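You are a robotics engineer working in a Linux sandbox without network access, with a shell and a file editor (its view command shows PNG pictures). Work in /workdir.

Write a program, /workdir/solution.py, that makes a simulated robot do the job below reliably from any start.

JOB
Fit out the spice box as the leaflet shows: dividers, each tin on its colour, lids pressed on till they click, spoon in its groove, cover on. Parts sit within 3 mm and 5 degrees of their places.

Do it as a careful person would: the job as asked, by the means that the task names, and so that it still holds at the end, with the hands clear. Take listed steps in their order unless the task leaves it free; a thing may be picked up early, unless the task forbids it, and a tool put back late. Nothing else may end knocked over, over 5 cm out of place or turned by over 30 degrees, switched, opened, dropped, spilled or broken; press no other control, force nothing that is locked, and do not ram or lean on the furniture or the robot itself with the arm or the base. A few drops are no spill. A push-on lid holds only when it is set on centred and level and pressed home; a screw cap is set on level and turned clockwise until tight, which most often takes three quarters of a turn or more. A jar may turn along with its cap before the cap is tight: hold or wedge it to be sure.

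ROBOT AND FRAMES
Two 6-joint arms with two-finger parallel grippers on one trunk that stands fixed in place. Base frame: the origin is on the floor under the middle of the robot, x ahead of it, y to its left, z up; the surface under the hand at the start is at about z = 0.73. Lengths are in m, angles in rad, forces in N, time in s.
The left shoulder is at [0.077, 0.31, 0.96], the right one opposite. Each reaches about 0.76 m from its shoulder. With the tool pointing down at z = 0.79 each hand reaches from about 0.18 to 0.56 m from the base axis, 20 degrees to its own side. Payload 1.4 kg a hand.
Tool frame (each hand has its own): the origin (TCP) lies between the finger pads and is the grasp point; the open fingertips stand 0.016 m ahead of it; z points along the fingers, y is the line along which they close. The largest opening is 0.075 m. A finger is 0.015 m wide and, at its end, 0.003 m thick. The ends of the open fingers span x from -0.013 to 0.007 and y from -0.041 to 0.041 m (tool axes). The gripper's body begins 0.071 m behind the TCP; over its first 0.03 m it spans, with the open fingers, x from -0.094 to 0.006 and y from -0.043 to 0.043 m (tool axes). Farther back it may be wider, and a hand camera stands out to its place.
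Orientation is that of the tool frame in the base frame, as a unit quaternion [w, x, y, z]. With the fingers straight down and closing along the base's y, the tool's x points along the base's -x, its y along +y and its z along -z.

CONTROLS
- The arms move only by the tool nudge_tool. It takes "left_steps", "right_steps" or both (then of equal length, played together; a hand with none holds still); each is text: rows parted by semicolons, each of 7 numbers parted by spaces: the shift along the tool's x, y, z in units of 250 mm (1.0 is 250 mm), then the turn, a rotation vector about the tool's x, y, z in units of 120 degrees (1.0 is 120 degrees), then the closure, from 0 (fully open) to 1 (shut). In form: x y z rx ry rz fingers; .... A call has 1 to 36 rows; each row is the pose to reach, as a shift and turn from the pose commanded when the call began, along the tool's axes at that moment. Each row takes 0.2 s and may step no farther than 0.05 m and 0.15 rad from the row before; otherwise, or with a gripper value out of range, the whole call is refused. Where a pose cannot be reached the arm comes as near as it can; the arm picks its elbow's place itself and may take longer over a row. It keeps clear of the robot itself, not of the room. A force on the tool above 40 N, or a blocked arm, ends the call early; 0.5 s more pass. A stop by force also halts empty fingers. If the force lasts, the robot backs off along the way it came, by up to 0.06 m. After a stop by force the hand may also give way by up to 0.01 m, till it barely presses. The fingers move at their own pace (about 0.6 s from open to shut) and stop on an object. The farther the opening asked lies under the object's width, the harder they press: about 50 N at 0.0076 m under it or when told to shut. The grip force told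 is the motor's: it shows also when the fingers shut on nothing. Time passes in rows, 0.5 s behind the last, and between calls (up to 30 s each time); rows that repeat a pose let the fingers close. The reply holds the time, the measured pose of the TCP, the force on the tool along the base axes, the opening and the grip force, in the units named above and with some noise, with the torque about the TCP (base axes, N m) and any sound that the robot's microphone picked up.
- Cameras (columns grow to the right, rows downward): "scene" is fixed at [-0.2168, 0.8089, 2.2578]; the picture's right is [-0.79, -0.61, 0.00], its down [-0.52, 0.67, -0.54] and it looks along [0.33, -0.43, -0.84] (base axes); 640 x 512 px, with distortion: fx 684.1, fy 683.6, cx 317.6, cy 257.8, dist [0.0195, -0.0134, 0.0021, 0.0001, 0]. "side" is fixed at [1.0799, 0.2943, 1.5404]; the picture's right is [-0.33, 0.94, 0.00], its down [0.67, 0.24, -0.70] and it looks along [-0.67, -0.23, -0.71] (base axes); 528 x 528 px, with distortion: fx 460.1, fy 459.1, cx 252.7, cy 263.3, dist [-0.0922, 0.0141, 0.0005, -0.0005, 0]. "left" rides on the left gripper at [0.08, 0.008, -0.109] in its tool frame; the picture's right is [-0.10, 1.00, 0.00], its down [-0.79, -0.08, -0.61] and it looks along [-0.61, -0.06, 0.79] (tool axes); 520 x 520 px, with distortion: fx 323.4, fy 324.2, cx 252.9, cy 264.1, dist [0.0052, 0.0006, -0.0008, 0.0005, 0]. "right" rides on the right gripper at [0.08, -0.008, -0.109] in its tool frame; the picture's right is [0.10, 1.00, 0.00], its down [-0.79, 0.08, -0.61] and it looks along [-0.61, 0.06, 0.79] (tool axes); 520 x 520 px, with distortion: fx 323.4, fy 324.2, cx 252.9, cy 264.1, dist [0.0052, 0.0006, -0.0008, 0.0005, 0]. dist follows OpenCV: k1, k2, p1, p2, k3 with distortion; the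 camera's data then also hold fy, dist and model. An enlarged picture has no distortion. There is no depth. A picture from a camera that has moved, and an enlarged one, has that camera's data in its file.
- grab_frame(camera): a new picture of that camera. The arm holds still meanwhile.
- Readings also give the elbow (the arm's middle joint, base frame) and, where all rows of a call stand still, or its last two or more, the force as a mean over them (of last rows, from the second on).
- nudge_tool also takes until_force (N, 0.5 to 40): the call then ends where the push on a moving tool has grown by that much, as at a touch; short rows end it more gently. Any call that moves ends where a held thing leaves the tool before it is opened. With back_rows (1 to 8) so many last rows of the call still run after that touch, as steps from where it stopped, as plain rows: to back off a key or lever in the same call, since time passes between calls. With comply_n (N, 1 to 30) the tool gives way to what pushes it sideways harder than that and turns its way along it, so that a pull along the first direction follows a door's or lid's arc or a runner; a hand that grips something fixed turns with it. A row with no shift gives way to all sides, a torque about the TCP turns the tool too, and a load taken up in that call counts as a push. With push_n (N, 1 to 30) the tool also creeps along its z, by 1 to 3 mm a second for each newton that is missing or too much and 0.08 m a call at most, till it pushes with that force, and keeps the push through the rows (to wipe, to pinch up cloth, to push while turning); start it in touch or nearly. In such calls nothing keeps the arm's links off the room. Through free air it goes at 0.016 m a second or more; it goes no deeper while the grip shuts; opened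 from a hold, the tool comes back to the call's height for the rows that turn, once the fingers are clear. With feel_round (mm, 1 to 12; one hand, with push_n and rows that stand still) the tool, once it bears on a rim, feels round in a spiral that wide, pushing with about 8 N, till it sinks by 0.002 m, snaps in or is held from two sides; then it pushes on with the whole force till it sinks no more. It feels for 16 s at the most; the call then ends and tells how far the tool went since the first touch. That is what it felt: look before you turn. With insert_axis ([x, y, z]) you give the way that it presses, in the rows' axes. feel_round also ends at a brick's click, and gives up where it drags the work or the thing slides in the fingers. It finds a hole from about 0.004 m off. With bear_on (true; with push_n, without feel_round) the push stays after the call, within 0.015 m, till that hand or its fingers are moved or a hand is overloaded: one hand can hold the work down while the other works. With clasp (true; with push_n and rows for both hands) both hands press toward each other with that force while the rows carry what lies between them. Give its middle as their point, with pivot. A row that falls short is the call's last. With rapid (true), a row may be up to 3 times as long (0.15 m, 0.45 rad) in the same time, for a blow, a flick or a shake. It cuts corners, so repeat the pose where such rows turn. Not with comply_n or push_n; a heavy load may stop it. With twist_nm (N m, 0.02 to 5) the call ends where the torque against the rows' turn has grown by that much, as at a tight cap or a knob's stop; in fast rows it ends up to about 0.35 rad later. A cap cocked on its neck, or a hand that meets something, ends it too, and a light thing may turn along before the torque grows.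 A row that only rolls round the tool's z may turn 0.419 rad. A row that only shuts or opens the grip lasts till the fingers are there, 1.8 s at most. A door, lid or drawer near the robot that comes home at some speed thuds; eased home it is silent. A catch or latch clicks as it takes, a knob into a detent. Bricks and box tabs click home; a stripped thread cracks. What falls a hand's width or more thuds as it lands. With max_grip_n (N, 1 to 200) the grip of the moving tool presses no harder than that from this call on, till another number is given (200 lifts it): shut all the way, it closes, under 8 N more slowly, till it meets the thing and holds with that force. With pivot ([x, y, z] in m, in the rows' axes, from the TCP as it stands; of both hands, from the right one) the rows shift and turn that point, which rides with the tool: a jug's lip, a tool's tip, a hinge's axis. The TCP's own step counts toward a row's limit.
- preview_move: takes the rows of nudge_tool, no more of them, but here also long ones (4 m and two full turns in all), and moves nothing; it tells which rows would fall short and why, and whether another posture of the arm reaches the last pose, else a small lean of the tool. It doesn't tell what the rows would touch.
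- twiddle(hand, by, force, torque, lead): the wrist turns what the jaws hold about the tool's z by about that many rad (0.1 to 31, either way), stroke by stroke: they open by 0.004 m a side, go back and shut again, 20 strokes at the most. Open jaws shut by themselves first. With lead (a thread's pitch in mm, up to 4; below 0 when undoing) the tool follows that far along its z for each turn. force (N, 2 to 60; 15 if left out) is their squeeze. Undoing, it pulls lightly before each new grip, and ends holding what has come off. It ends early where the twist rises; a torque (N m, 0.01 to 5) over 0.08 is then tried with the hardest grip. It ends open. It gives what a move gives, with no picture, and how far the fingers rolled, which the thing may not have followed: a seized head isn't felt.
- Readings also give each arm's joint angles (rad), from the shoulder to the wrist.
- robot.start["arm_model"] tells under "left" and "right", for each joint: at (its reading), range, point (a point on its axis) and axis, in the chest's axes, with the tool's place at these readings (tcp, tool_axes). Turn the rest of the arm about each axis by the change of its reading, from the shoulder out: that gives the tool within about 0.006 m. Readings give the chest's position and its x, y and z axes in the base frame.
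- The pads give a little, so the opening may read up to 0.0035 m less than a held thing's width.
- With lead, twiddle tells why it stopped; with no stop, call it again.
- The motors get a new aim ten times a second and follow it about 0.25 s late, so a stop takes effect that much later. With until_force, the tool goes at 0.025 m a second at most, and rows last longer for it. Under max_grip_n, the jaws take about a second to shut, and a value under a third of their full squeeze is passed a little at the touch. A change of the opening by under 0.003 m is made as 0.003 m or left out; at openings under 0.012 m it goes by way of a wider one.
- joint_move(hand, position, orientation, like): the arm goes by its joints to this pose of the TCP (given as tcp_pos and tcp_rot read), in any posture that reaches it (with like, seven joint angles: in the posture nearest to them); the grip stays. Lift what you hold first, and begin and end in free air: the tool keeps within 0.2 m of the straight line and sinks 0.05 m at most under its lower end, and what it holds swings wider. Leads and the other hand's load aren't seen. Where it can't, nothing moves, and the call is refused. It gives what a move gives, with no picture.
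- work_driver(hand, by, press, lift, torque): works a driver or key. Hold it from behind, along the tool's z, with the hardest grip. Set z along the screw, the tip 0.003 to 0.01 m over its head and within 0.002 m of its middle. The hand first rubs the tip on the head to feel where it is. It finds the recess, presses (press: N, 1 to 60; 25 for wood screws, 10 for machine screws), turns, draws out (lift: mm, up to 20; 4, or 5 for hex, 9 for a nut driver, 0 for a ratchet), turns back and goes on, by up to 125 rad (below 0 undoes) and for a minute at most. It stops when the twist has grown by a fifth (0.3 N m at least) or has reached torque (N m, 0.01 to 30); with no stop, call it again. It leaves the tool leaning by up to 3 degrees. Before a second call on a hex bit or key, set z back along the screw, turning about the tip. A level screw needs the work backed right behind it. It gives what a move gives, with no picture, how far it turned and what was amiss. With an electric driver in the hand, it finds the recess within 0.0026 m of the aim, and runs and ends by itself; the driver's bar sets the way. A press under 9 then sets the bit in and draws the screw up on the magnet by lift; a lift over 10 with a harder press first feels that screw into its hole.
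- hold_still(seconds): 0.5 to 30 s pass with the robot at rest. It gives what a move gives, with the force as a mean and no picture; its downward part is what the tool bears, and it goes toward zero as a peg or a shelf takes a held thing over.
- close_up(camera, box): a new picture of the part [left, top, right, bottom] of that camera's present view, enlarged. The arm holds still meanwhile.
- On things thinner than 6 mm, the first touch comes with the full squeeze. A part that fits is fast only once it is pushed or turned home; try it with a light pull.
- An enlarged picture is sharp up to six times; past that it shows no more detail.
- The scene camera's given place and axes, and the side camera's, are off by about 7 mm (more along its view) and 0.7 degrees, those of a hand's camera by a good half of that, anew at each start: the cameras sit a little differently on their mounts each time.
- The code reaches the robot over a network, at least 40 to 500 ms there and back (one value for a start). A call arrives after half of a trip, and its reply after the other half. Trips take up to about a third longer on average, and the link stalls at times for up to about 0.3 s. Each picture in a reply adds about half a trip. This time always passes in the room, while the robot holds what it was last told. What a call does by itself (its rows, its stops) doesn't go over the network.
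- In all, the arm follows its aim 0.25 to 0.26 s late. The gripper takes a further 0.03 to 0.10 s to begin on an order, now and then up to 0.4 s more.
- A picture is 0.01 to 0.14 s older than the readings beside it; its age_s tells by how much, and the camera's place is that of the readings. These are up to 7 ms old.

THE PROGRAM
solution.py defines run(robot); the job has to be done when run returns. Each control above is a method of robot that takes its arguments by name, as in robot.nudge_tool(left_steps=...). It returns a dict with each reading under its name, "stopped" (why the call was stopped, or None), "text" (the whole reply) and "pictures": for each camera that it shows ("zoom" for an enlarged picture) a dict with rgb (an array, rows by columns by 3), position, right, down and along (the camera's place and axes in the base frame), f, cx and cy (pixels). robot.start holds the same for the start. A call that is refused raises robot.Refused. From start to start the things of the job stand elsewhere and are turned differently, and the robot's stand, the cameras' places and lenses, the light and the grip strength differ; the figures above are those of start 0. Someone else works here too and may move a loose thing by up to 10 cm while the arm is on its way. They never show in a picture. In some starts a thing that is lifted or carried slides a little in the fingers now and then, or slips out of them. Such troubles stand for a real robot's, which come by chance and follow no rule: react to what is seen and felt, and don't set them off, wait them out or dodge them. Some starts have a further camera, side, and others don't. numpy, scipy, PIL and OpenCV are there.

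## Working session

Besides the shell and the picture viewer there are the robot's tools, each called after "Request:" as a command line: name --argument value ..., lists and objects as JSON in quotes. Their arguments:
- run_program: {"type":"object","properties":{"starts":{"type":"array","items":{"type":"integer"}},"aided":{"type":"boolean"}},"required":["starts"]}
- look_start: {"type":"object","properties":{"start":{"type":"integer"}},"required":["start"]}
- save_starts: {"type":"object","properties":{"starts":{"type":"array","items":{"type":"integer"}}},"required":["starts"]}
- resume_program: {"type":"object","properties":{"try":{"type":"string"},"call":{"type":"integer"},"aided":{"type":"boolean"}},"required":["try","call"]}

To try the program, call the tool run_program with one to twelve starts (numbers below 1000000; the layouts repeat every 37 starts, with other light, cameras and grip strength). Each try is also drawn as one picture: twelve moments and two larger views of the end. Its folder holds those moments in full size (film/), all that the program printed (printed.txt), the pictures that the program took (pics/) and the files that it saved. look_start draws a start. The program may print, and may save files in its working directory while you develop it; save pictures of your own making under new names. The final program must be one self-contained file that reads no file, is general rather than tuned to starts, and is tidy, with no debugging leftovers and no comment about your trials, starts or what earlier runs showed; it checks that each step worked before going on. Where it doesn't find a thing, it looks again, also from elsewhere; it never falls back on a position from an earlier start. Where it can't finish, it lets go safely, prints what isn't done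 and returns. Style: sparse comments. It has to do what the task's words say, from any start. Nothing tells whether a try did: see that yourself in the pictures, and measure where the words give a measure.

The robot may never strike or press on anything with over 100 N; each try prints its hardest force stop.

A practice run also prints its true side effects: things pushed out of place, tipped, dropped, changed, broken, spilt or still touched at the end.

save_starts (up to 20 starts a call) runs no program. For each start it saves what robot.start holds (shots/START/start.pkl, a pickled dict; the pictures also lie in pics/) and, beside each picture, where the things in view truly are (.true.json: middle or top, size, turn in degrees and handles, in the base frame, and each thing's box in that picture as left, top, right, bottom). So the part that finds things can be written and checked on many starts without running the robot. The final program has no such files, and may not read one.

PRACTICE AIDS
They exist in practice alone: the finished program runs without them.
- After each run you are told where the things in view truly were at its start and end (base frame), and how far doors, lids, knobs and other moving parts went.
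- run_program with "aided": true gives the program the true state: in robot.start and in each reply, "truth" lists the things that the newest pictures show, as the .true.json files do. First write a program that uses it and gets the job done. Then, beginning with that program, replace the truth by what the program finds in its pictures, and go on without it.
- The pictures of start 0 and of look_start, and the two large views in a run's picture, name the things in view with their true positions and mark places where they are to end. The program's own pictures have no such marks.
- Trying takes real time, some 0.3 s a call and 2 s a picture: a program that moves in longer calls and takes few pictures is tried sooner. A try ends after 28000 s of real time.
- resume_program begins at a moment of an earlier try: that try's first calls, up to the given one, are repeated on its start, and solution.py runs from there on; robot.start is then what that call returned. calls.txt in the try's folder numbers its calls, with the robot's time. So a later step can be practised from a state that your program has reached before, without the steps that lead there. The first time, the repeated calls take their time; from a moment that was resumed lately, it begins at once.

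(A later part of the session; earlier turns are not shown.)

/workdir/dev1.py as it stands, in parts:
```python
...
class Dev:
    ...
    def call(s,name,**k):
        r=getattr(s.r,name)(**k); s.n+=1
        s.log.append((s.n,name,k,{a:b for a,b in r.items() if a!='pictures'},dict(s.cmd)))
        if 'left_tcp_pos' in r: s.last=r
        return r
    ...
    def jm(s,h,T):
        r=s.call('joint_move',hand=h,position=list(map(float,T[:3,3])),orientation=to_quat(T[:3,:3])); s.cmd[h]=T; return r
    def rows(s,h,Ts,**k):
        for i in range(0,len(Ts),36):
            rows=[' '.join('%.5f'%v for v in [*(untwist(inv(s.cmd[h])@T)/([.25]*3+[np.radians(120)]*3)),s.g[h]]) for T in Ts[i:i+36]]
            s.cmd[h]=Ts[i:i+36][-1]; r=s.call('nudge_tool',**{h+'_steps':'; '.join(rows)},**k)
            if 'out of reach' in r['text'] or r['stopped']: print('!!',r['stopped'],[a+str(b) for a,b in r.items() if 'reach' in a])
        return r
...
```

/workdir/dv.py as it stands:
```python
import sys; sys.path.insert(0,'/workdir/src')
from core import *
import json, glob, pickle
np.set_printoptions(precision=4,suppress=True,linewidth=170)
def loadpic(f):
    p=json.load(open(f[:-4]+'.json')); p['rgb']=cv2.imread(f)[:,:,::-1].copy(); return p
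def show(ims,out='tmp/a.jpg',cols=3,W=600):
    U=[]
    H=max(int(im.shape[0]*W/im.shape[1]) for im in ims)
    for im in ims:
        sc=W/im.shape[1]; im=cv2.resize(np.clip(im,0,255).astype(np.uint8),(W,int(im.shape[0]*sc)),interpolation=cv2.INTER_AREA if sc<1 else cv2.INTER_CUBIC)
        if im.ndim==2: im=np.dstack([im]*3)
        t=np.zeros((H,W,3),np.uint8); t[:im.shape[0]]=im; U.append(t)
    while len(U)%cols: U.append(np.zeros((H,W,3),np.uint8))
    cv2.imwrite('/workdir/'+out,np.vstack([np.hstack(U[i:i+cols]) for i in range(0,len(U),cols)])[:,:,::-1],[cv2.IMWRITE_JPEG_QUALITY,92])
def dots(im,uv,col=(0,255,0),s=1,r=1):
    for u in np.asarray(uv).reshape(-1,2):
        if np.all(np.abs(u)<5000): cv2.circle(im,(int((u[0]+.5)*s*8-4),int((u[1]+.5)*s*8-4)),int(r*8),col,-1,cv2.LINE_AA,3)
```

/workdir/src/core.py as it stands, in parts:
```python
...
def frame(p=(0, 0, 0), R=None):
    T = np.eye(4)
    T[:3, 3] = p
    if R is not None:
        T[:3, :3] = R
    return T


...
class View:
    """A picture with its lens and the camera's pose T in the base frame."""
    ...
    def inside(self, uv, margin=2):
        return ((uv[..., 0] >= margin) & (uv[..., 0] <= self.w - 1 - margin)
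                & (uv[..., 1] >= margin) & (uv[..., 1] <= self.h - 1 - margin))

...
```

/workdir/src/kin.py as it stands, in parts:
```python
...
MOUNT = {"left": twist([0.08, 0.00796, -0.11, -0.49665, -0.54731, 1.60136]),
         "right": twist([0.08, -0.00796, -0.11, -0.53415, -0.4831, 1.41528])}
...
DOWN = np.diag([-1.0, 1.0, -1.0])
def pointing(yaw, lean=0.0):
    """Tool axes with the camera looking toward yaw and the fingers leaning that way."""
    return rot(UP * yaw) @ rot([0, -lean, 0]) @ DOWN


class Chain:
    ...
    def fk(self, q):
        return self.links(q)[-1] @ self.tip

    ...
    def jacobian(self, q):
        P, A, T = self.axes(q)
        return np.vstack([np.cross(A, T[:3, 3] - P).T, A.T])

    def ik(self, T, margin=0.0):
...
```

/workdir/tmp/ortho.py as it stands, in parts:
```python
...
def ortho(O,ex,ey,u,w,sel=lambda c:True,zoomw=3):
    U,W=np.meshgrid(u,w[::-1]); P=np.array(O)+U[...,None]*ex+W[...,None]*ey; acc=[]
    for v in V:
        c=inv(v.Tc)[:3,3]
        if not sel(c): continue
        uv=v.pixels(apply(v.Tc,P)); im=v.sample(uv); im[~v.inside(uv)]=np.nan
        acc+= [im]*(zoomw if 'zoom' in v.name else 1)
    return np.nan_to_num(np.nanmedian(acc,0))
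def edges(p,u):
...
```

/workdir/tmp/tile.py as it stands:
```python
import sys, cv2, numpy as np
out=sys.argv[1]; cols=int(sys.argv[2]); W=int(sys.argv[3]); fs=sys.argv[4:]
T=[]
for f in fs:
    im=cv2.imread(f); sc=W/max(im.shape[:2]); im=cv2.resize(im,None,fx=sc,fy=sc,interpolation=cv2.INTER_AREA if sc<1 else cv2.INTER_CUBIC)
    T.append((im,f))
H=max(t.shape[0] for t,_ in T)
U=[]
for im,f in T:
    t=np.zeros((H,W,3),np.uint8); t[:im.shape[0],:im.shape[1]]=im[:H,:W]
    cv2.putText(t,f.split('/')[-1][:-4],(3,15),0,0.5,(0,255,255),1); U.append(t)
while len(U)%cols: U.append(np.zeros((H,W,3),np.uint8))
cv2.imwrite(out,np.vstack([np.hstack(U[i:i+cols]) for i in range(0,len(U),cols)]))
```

```bash
cd /workdir; rm -f tmp/a.jpg; python3 - <<'E'
s=open('tmp/ortho.py').read()
s=s.replace("acc=[]","acc=0;cnt=1e-6").replace("im[~v.inside(uv)]=np.nan\n        acc+= [im]*(zoomw if 'zoom' in v.name else 1)","k=v.inside(uv)[...,None]*(zoomw if 'zoom' in v.name else 1.)\n        acc=acc+im*k; cnt=cnt+k").replace("np.nan_to_num(np.nanmedian(acc,0))","acc/cnt")
open('tmp/ortho.py','w').write(s)
E
python3 tmp/ortho.py; echo rc $?; python3 tmp/tile.py tmp/b.jpg 1 900 tmp/a.jpg
```

```text
back liner -33.00(-51) -26.93(+37) 26.94(-36) 32.81(+41)
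side liner -2.95(-39) 3.00(+44)
groove x -96.38(-17) -95.07(-13) -93.56(-23) -90.81(-66) -89.98(+49) -87.86(-72) -87.10(+78) -62.02(-111) -57.63(+28) 54.13(-17) 57.86(-15) 61.78(+92) 86.95(-22) 87.70(+22) 90.64(+30) 92.42(+14) 94.08(+15)
front liner x -93.50(-34) -90.77(-43) -89.89(+42) -87.82(-64) -86.96(+48) -33.47(-45) -32.22(+16) -27.14(+31) 26.55(-25) 32.75(+51) 86.90(-15) 87.60(+25) 90.03(-27) 92.45(+31) 94.12(+13)
y -106.62(-20) -104.56(-14) -103.54(-24) -99.67(+49) -94.02(-88) -92.02(+23) -64.04(+80) -60.90(-49) -60.13(+38) -58.26(-14) -57.45(+18) 41.29(-16) 45.73(-28) 57.29(+45) 60.66(+16) 62.76(+24) 65.07(+15)
y end -106.49(-14) -105.42(-13) -103.65(-21) -99.52(+47) -94.44(-70) -93.64(+79) -64.44(-69) -63.67(+64) -60.91(-75) -60.14(+58) -57.92(-70) 35.22(-18) 41.10(-33) 49.60(-13) 57.03(+72) 60.53(+25) 63.20(+30)
x -95.29(-17) -90.85(-38) -90.15(+32) -88.06(-38) -86.84(-33) -68.21(+12) 72.62(-13) 87.23(+33) 90.65(+19) 92.41(+16) 94.17(+13) 95.69(+12)
rc 0
```

View /workdir/tmp/b.jpg

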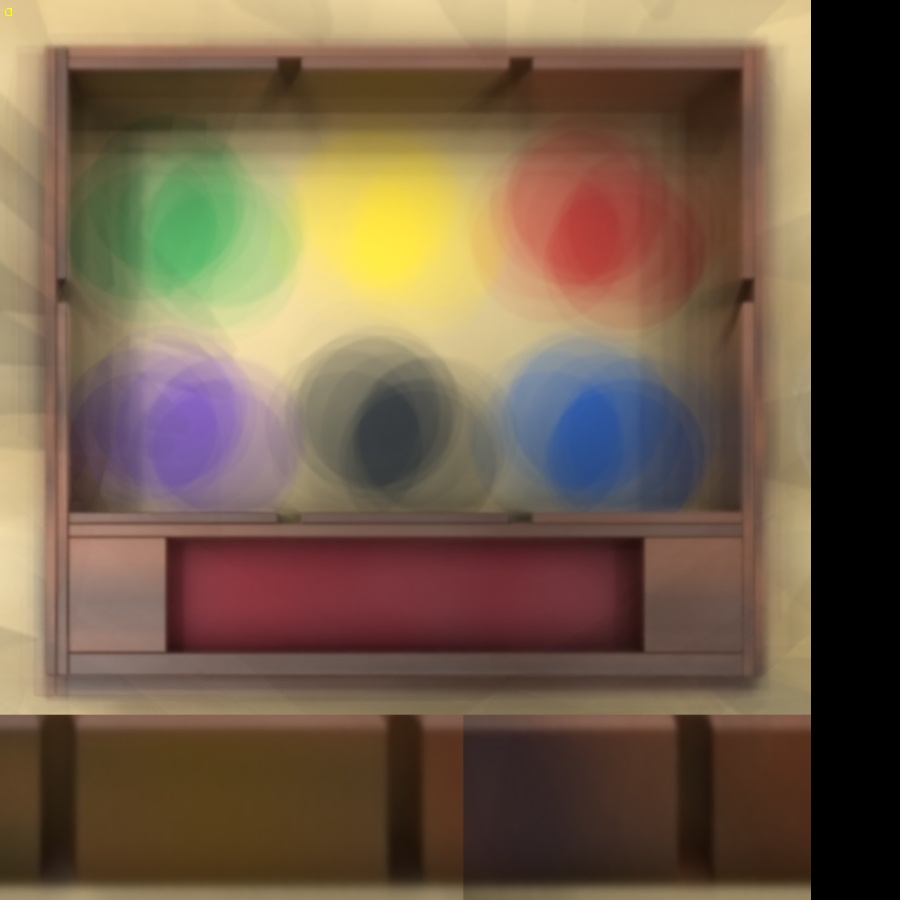

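```bash
cd /workdir; cat > solution.py <<'E'
import sys; sys.path.insert(0,'/workdir')
from dev1 import *
def run(robot):
    D=Dev(robot); h='left'; K=D.K[h]; out=[]
    D.jm('right',frame([0.3,-0.35,0.97],DOWN))
    T=frame([0.44,0.146,0.84],pointing(0,.1)); D.jm(h,T); q=K.ik(T)
    def meas(tag):
        r=D.call('close_up',camera=h,box=[0,0,100,100]); qm=K.ik(View(r['pictures']['zoom']).told@inv(MOUNT[h])); qm=qm+np.linalg.solve(K.jacobian(qm),np.r_[(View(r['pictures']['zoom']).told@inv(MOUNT[h]))[:3,3]-K.fk(qm)[:3,3],0,0,0])
        out.append((tag,D.last['t'],q.copy(),qm,D.last[h+'_wrist_force'],D.last[h+'_moment'])); print(tag,D.last['t'],((q-q0)*1e3).round(1),((qm-q)*1e3).round(1))
    q0=q.copy()
    D.call('hold_still',seconds=2); meas('init')
    for step,n in ((.002,10),(-.002,14),(.002,6),(.01,1),(-.01,1),(.03,1),(-.03,1),(.005,1),(-.005,1)):
        for i in range(n):
            q=q+step*np.array([1,1,-1,1,1,1]); D.rows(h,[K.fk(q)]*6); meas('s')
    rng=np.random.default_rng(0)
    for i in range(8):
        q=q0+rng.uniform(-.03,.03,6)
        amp=[.016,.008][i%2]
        D.rows(h,[K.fk(q)]*3+[K.fk(q+amp*(1-k/12)*(-1)**(k//2)*np.array([1,1,-1,1,1,1])) for k in range(12)]+[K.fk(q)]*5); meas('dither')
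    pickle.dump(out,open('id.pkl','wb'))
E
```

```text
(no output)
```

Request:
run_program --starts '[4]'

```text
start 4: the program ran to its end; ended at 127 s after 92 calls; force stops 0; side effects: none; picture: runs/010_start4/film.png
truly, at the start (base frame, m): spice box middle [0.484, 0.146, 0.749], turned -81.0 degrees; long divider middle [0.434, 0.4, 0.749], turned -96.0 degrees; short divider middle [0.4, 0.404, 0.749], turned -96.0 degrees; short divider middle [0.366, 0.408, 0.749], turned -96.0 degrees; cardamom tin middle [0.415, -0.057, 0.751], turned -157.0 degrees; ginger tin middle [0.329, -0.024, 0.751], turned 174.0 degrees; cinnamon tin middle [0.449, -0.307, 0.751], turned -38.0 degrees; cloves tin middle [0.577, -0.134, 0.751], turned -117.0 degrees; pepper tin middle [0.347, -0.154, 0.751], turned 54.0 degrees; fennel tin middle [0.353, -0.333, 0.751], turned 35.0 degrees; steel spice spoon middle [0.302, 0.193, 0.733], turned -122.0 degrees; spice box cover middle [0.61, 0.471, 0.768], turned 87.0 degrees; tin lid middle [0.504, -0.015, 0.742], turned -102.0 degrees; tin lid middle [0.491, -0.132, 0.742], turned -90.0 degrees; tin lid middle [0.48, -0.219, 0.742], turned -111.0 degrees; tin lid middle [0.62, -0.056, 0.742], turned -82.0 degrees
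truly, at the end (base frame, m): spice box middle [0.484, 0.146, 0.749], turned -81.0 degrees; long divider middle [0.434, 0.4, 0.749], turned -96.0 degrees; short divider middle [0.4, 0.404, 0.749], turned -96.0 degrees; short divider middle [0.366, 0.408, 0.749], turned -96.0 degrees; cardamom tin middle [0.415, -0.057, 0.751], turned -157.0 degrees; ginger tin middle [0.329, -0.024, 0.751], turned 174.0 degrees; cinnamon tin middle [0.449, -0.307, 0.751], turned -38.0 degrees; cloves tin middle [0.577, -0.134, 0.751], turned -117.0 degrees; pepper tin middle [0.347, -0.154, 0.751], turned 54.0 degrees; fennel tin middle [0.353, -0.333, 0.751], turned 35.0 degrees; steel spice spoon middle [0.302, 0.193, 0.733], turned -122.0 degrees; spice box cover middle [0.61, 0.471, 0.768], turned 87.0 degrees; tin lid middle [0.504, -0.015, 0.742], turned -102.0 degrees; tin lid middle [0.491, -0.132, 0.742], turned -90.0 degrees; tin lid middle [0.48, -0.219, 0.742], turned -111.0 degrees; tin lid middle [0.62, -0.056, 0.742], turned -82.0 degrees
 [ 18.  18. -18.  18.  18.  18.] [-1.6 -3.4  4.3 -9.5 -9.4 -1.5]
s 27.6 [ 20.  20. -20.  20.  20.  20.] [ 0.3 -2.9  1.2 -6.5 -4.2 -3.4]
s 29.8 [ 18.  18. -18.  18.  18.  18.] [ 2.2 -0.6 -1.3 -4.3 -2.2 -1.5]
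s 32.1 [ 16.  16. -16.  16.  16.  16.] [ 3.7  2.4 -7.5  0.9 -0.2  0.4]
s 34.3 [ 14.  14. -14.  14.  14.  14.] [2.8 2.3 0.5 2.3 0.6 2. ]
s 36.5 [ 12.  12. -12.  12.  12.  12.] [ 4.8  3.8 -1.1  4.4  2.6  4.1]
s 38.8 [ 10.  10. -10.  10.  10.  10.] [ 5.2  6.5 -4.6  6.6  4.6  5.8]
s 41.0 [ 8.  8. -8.  8.  8.  8.] [ 2.1  8.1 -7.6  8.4  5.1  7.9]
s 43.3 [ 6.  6. -6.  6.  6.  6.] [  4.2   9.9 -10.1  10.3   7.1  10. ]
s 45.5 [ 4.  4. -4.  4.  4.  4.] [  4.2  11.  -11.2  11.6   8.8  11.9]
s 47.7 [ 2.  2. -2.  2.  2.  2.] [ 2.7  6.6 -4.7 10.5  5.1 11.2]
s 50.0 [0. 0. 0. 0. 0. 0.] [ 4.6  8.4 -6.5 12.3  7.1 13. ]
s 52.2 [-2. -2.  2. -2. -2. -2.] [ 2.1  4.5 -0.8  6.5  7.5 11.5]
s 54.5 [-4. -4.  4. -4. -4. -4.] [ 4.1  5.9 -2.6  8.2  9.5 13.5]
s 56.7 [-6. -6.  6. -6. -6. -6.] [ 4.3  7.5 -4.4  9.9 11.2 13.1]
s 59.0 [-8. -8.  8. -8. -8. -8.] [ 6.   8.9 -6.1 11.6 13.2 14.9]
s 61.2 [-6. -6.  6. -6. -6. -6.] [ 4.6  7.  -4.1  9.  11.1 13. ]
s 63.4 [-4. -4.  4. -4. -4. -4.] [ 2.7  4.6 -1.4  6.7  9.1 11. ]
s 65.7 [-2. -2.  2. -2. -2. -2.] [0.5 2.2 0.7 4.7 7.  8.7]
s 67.9 [0. 0. 0. 0. 0. 0.] [0.2 0.4 4.5 1.8 5.  6.8]
s 70.2 [ 2.  2. -2.  2.  2.  2.] [ 1.1  0.1 -1.9  0.6  3.7  4.5]
s 72.5 [ 4.  4. -4.  4.  4.  4.] [-0.3 -1.4 -0.4 -1.4  1.7  2.5]
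s 74.7 [ 14.  14. -14.  14.  14.  14.] [-0.5 -1.6  3.3 -0.7 -5.1 -6.2]
s 76.9 [ 4.  4. -4.  4.  4.  4.] [ 1.8  5.1 -1.   7.2  3.1  2.6]
s 79.2 [ 34.  34. -34.  34.  34.  34.] [ -0.2  -4.3   2.5  -8.8  -8.1 -10.7]
s 81.4 [ 4.  4. -4.  4.  4.  4.] [-0.1  8.7 -8.2 12.1  8.1 11.5]
s 83.7 [ 9.  9. -9.  9.  9.  9.] [0.2 3.6 0.6 2.8 3.8 7.4]
s 85.9 [ 4.  4. -4.  4.  4.  4.] [ 3.5  8.1 -4.5  7.8  8.8 12.1]
dither 91.0 [  8.2 -13.8 -27.5 -29.   18.8  24.8] [ 2.7  2.8 -3.5  2.5  1.7  1.3]
dither 96.1 [  6.4  13.8   2.6  26.1  19.  -29.8] [ 1.8  0.7 -7.1  0.7  1.3  6.4]
dither 101.1 [ 21.4 -28.   13.8 -19.5  21.8   2.5] [ 0.2  0.9 -4.4  3.2  0.7  1.4]
dither 106.2 [-12.   -4.6 -28.3 -22.5  10.2   8.8] [1.4 3.  0.2 5.6 7.  0. ]
dither 111.2 [ 6.9 -7.  29.8 28.9 11.1  9. ] [ 0.2  1.9 -0.7 -0.8  1.2  1.3]
dither 116.3 [ 11.3  -6.7 -21.9  13.3   1.5 -11.4] [ 0.9  5.1 -7.4  8.3  2.6  4.6]
dither 121.4 [ -0.8  23.4  26.   -8.5   4.3 -10.7] [ 2.1 -0.1  0.5 -0.6  3.9  1.2]
dither 126.5 [  5.7  -9.7  -6.5  23.4 -16.4   7.4] [ 1.6  0.6  1.5  0.4  2.1 -1.8]
```

```bash
cd /workdir; cat > tmp/f1.py <<'E'
import sys; sys.path.insert(0,'/workdir')
from dv import *
P='runs/009_start4/pics/'
ims=[]
for f in ('093_left','099_left','100_zoom'):
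    v=View(loadpic(P+f+'.png')); im=cv2.resize(255*(v.img/255*2.2).clip(0,1)**.7,None,fx=1.25,fy=1.25,interpolation=cv2.INTER_CUBIC).clip(0,255).astype(np.uint8)
    for x in range(0,520,50):
        cv2.putText(im,str(x),(int(x*1.25),10),0,.35,(255,0,0)); cv2.line(im,(int(x*1.25),0),(int(x*1.25),16),(255,0,0)); cv2.putText(im,str(x),(0,int(x*1.25)),0,.35,(255,0,0)); cv2.line(im,(0,int(x*1.25)),(16,int(x*1.25)),(255,0,0))
    ims.append(im)
show(ims,W=650)
E
python3 tmp/f1.py
```

```text
(no output)
```

View /workdir/tmp/a.jpg

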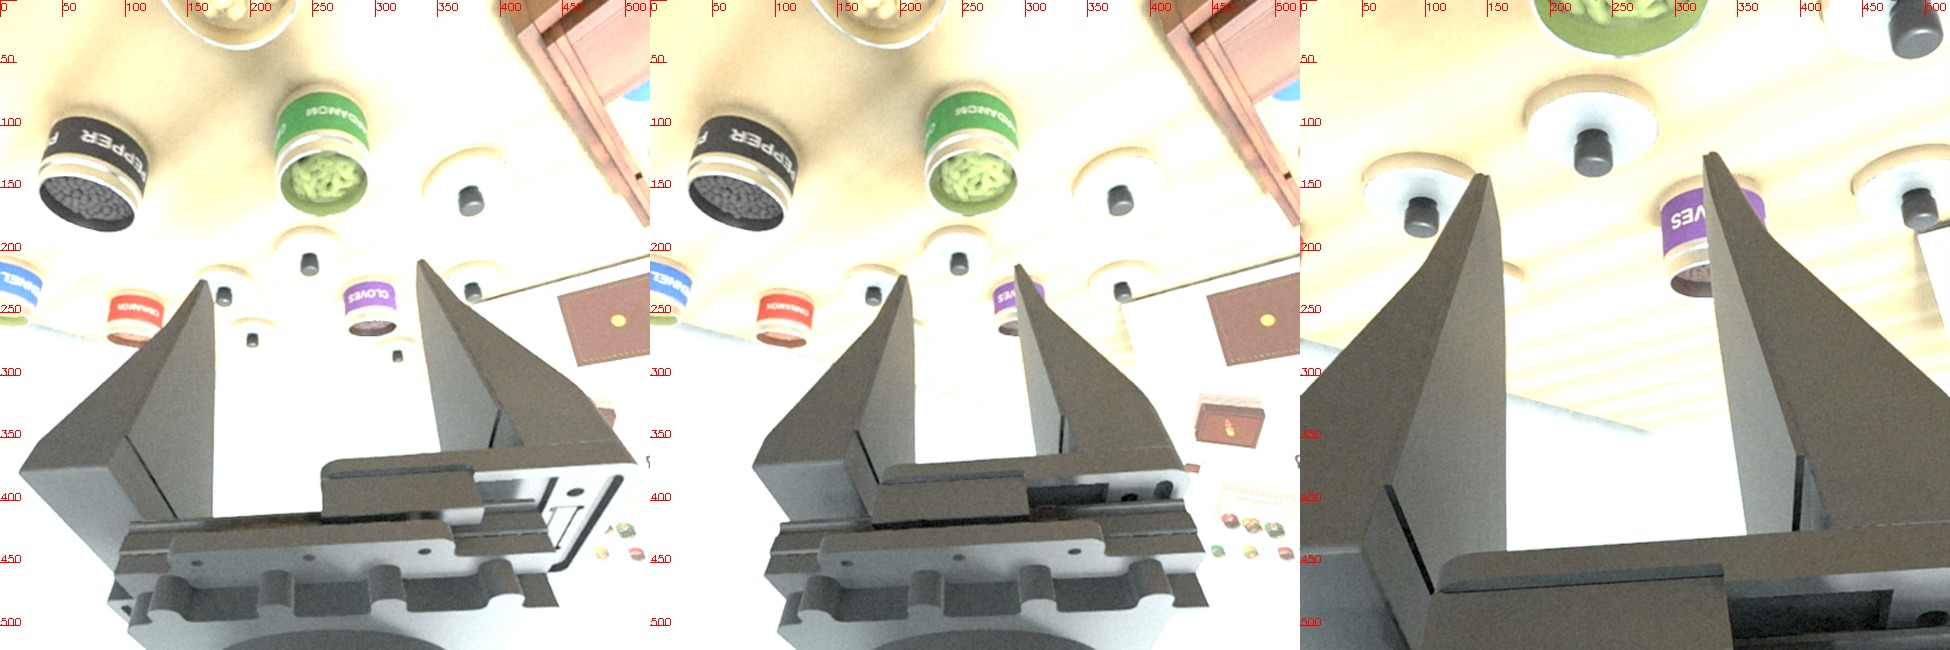

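```bash
cd /workdir; ls; ls runs; cat src/core.py; cat src/kin.py; cat dev1.py; cat dv.py
```

```text
__pycache__
dev0.py
dev1.py
dv.py
pics
runs
shots
solution.py
src
start0
tmp
002_start1
004_start4
005_start4
006_start4
007_start4
008_start4
009_start4
010_start4
import cv2
import numpy as np
from scipy.spatial.transform import Rotation

UP = np.array([0.0, 0.0, 1.0])


def unit(v):
    v = np.asarray(v, float)
    return v / (np.linalg.norm(v, axis=-1, keepdims=True) + 1e-12)


def wrap(a, period=2 * np.pi):
    return (a + period / 2) % period - period / 2


def rot(w):
    return cv2.Rodrigues(np.asarray(w, float).reshape(3, 1))[0]


def rotvec(R):
    return Rotation.from_matrix(R).as_rotvec()


def frame(p=(0, 0, 0), R=None):
    T = np.eye(4)
    T[:3, 3] = p
    if R is not None:
        T[:3, :3] = R
    return T


def flat(x, y, z=0.0, yaw=0.0):
    return frame((x, y, z), rot(UP * yaw))


def inv(T):
    return frame(-T[:3, :3].T @ T[:3, 3], T[:3, :3].T)


def apply(T, P):
    return np.asarray(P, float) @ T[:3, :3].T + T[:3, 3]


def twist(d):
    return frame(d[:3], rot(d[3:]))


def untwist(T):
    return np.r_[T[:3, 3], rotvec(T[:3, :3])]


def yaw_of(T):
    return float(np.arctan2(T[1, 0], T[0, 0]))


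def tilt_of(T):
    return float(np.arccos(np.clip(abs(T[2, 2]), 0, 1)))


def orthonormal(R):
    U, _, Vt = np.linalg.svd(R)
    return U @ Vt


def from_quat(q):
    return Rotation.from_quat([q[1], q[2], q[3], q[0]]).as_matrix()


def to_quat(R):
    x, y, z, w = Rotation.from_matrix(R).as_quat()
    return [float(w), float(x), float(y), float(z)]


class View:
    """A picture with its lens and the camera's pose T in the base frame."""

    def __init__(self, pic):
        self.rgb = np.asarray(pic["rgb"])
        self.img = self.rgb.astype(np.float32)
        self.h, self.w = self.rgb.shape[:2]
        self.f = np.array([pic["f"], pic.get("fy", pic["f"])], float)
        self.c = np.array([pic["cx"], pic["cy"]], float)
        self.dist = np.array(pic.get("dist", np.zeros(5)), float)
        axes = np.column_stack([pic["right"], pic["down"], pic["along"]])
        self.told = frame(pic["position"], orthonormal(axes))
        self.T = self.told

    def pixels(self, Pc):
        """Pixels of points given in the camera's frame."""
        xy = Pc[..., :2] / np.maximum(Pc[..., 2:], 1e-4)
        if self.dist.any():
            k1, k2, p1, p2, k3 = self.dist
            x, y = xy[..., 0], xy[..., 1]
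            r2 = np.minimum(x * x + y * y, 2.0)
            s = 1 + r2 * (k1 + r2 * (k2 + r2 * k3))
            xy = np.stack([x * s + 2 * p1 * x * y + p2 * (r2 + 2 * x * x),
                           y * s + p1 * (r2 + 2 * y * y) + 2 * p2 * x * y], -1)
        return xy * self.f + self.c

    def project(self, P):
        return self.pixels(apply(inv(self.T), P))

    def bearings(self, uv):
        uv = np.asarray(uv, float)
        xy = (uv - self.c) / self.f
        for _ in range(6 if self.dist.any() else 0):
            xy = xy + (uv - self.pixels(np.concatenate([xy, np.ones_like(xy[..., :1])], -1))) / self.f
        return np.concatenate([xy, np.ones_like(xy[..., :1])], -1)

    def on_plane(self, uv, z):
        d = self.bearings(uv) @ self.T[:3, :3].T
        return self.T[:3, 3] + d * (z - self.T[2, 3]) / np.minimum(d[..., 2:], -1e-3)

    def inside(self, uv, margin=2):
        return ((uv[..., 0] >= margin) & (uv[..., 0] <= self.w - 1 - margin)
                & (uv[..., 1] >= margin) & (uv[..., 1] <= self.h - 1 - margin))

    def sample(self, uv, img=None):
        img = self.img if img is None else img
        uv = np.asarray(uv, np.float32)
        n = uv.size // 2
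        grid = np.zeros((max(1, -(-n // 1024)) * 1024, 2), np.float32)
        grid[:n] = uv.reshape(-1, 2)
        out = cv2.remap(img, grid.reshape(-1, 1024, 2), None, cv2.INTER_LINEAR, borderMode=cv2.BORDER_REPLICATE)
        return out.reshape((-1,) + img.shape[2:])[:n].reshape(uv.shape[:-1] + img.shape[2:])
from core import *  #dev

MOUNT = {"left": twist([0.08, 0.00796, -0.11, -0.49665, -0.54731, 1.60136]),
         "right": twist([0.08, -0.00796, -0.11, -0.53415, -0.4831, 1.41528])}
JOINTS = [0, 1, 3, 4, 5, 6]
STRETCHED = np.array([0, np.pi / 2, 0, 0, np.pi / 2, 0])
DOWN = np.diag([-1.0, 1.0, -1.0])


def pointing(yaw, lean=0.0):
    """Tool axes with the camera looking toward yaw and the fingers leaning that way."""
    return rot(UP * yaw) @ rot([0, -lean, 0]) @ DOWN


class Chain:
    """One arm's kinematics as its motors know them."""

    def __init__(self, start, name):
        m = start["arm_model"][name]
        chest = np.round(start["chest position"], 3)
        self.at = np.array(m["at"])[JOINTS]
        self.range = np.array(m["range"])[JOINTS]
        self.point = np.array(m["point"])[JOINTS] + chest
        self.axis = unit(np.array(m["axis"])[JOINTS])
        self.tip = frame(np.array(m["tcp"]) + chest, orthonormal(np.array(m["tool_axes"]).T))
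        links = self.links(STRETCHED)
        self.point = np.array([apply(T, p) for T, p in zip(links, self.point)])
        self.axis = np.round([T[:3, :3] @ a for T, a in zip(links, self.axis)])
        tip = links[-1] @ self.tip
        self.tip, self.at = frame(tip[:3, 3], np.round(tip[:3, :3])), STRETCHED
        self.base = self.point[0, :2].copy()
        self.wrist = apply(inv(self.tip), [self.point[4, 0], self.point[5, 1], self.point[5, 2]])

    def links(self, q):
        T, out = np.eye(4), []
        for p, a, turn in zip(self.point, self.axis, q - self.at):
            R = rot(a * turn)
            T = T @ frame(p - R @ p, R)
            out.append(T)
        return out

    def fk(self, q):
        return self.links(q)[-1] @ self.tip

    def axes(self, q):
        links = self.links(q)
        return (np.array([apply(T, p) for T, p in zip(links, self.point)]),
                np.array([T[:3, :3] @ a for T, a in zip(links, self.axis)]), links[-1] @ self.tip)

    def jacobian(self, q):
        P, A, T = self.axes(q)
        return np.vstack([np.cross(A, T[:3, 3] - P).T, A.T])

    def ik(self, T, margin=0.0):
        P = self.point
        W = apply(T, self.wrist)
        az = np.arctan2(W[1] - P[0, 1], W[0] - P[0, 0])
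        R = rot(-UP * az) @ T[:3, :3]
        pitch, side = np.arctan2(-R[2, 2], R[0, 2]), np.arcsin(np.clip(R[1, 2], -1, 1))
        hand = P[4, 0] - P[3, 0]
        x = np.hypot(*(W[:2] - P[0, :2])) - (P[1, 0] - P[0, 0]) - hand * np.cos(pitch)
        z = W[2] - P[1, 2] + hand * np.sin(pitch)
        a, fore = P[2, 0] - P[1, 0], P[3] - P[2]
        b = np.hypot(fore[0], fore[2])
        c = (x * x + z * z - a * a - b * b) / (2 * a * b)
        if abs(c) > 1:
            return None
        bend = np.arccos(c)
        upper = np.arctan2(-z, x) - np.arctan2(b * np.sin(bend), a + b * c)
        elbow = bend + np.arctan2(fore[2], fore[0])
        rest = (rot([0, pitch, 0]) @ rot(UP * side)).T @ R @ self.tip[:3, :3].T
        roll = np.arctan2(rest[2, 1], rest[1, 1])
        q = STRETCHED + [az * self.axis[0, 2], upper, elbow, wrap(pitch - upper - elbow),
                         side * self.axis[4, 2], roll * self.axis[5, 0]]
        ok = np.all((q > self.range[:, 0] + margin) & (q < self.range[:, 1] - margin))
        return q if ok and bend > 3 * margin else None
from dv import *
from kin import *
class Dev:
    def __init__(s,robot):
        s.r=robot; s.log=[]; s.last=robot.start; s.K={h:Chain(robot.start,h) for h in ('left','right')}
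        s.cmd={h:s.pose(h) for h in s.K}; s.g={'left':0.,'right':0.}; s.n=0
    def call(s,name,**k):
        r=getattr(s.r,name)(**k); s.n+=1
        s.log.append((s.n,name,k,{a:b for a,b in r.items() if a!='pictures'},dict(s.cmd)))
        if 'left_tcp_pos' in r: s.last=r
        return r
    def pose(s,h): return frame(s.last[h+'_tcp_pos'],from_quat(s.last[h+'_tcp_rot']))
    def jm(s,h,T):
        r=s.call('joint_move',hand=h,position=list(map(float,T[:3,3])),orientation=to_quat(T[:3,:3])); s.cmd[h]=T; return r
    def rows(s,h,Ts,**k):
        for i in range(0,len(Ts),36):
            rows=[' '.join('%.5f'%v for v in [*(untwist(inv(s.cmd[h])@T)/([.25]*3+[np.radians(120)]*3)),s.g[h]]) for T in Ts[i:i+36]]
            s.cmd[h]=Ts[i:i+36][-1]; r=s.call('nudge_tool',**{h+'_steps':'; '.join(rows)},**k)
            if 'out of reach' in r['text'] or r['stopped']: print('!!',r['stopped'],[a+str(b) for a,b in r.items() if 'reach' in a])
        return r
    def go(s,h,T,g=None,step=.03,hold=0,**k):
        K=s.K[h]; q0=K.ik(s.cmd[h]); q1=K.ik(T,.02)
        if q1 is None: print('no ik',T[:3,3]); return None
        if g is not None: s.g[h]=g
        p0=s.cmd[h][:3,3]
        for n in range(1,100):
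            Ts=[frame(p0+(T[:3,3]-p0)*a,K.fk(q0+(q1-q0)*a)[:3,:3]) for a in np.linspace(0,1,n+1)]
            d=np.array([untwist(inv(a)@b) for a,b in zip(Ts,Ts[1:])])
            if np.linalg.norm(d[:,:3],axis=1).max()<step and np.linalg.norm(d[:,3:],axis=1).max()<.13: break
        return s.rows(h,Ts[1:]+[T]*hold,**k)
    def err(s,h):
        A=s.pose(h); C=s.cmd[h]
        return np.round((A[:3,3]-C[:3,3])*1000,1),np.round(np.degrees(rotvec(A[:3,:3]@C[:3,:3].T)),2)
    def save(s): pickle.dump(s.log,open('log.pkl','wb'))
import sys; sys.path.insert(0,'/workdir/src')
from core import *
import json, glob, pickle
np.set_printoptions(precision=4,suppress=True,linewidth=170)
def loadpic(f):
    p=json.load(open(f[:-4]+'.json')); p['rgb']=cv2.imread(f)[:,:,::-1].copy(); return p
def show(ims,out='tmp/a.jpg',cols=3,W=600):
    U=[]
    H=max(int(im.shape[0]*W/im.shape[1]) for im in ims)
    for im in ims:
        sc=W/im.shape[1]; im=cv2.resize(np.clip(im,0,255).astype(np.uint8),(W,int(im.shape[0]*sc)),interpolation=cv2.INTER_AREA if sc<1 else cv2.INTER_CUBIC)
        if im.ndim==2: im=np.dstack([im]*3)
        t=np.zeros((H,W,3),np.uint8); t[:im.shape[0]]=im; U.append(t)
    while len(U)%cols: U.append(np.zeros((H,W,3),np.uint8))
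    cv2.imwrite('/workdir/'+out,np.vstack([np.hstack(U[i:i+cols]) for i in range(0,len(U),cols)])[:,:,::-1],[cv2.IMWRITE_JPEG_QUALITY,92])
def dots(im,uv,col=(0,255,0),s=1,r=1):
    for u in np.asarray(uv).reshape(-1,2):
        if np.all(np.abs(u)<5000): cv2.circle(im,(int((u[0]+.5)*s*8-4),int((u[1]+.5)*s*8-4)),int(r*8),col,-1,cv2.LINE_AA,3)
```

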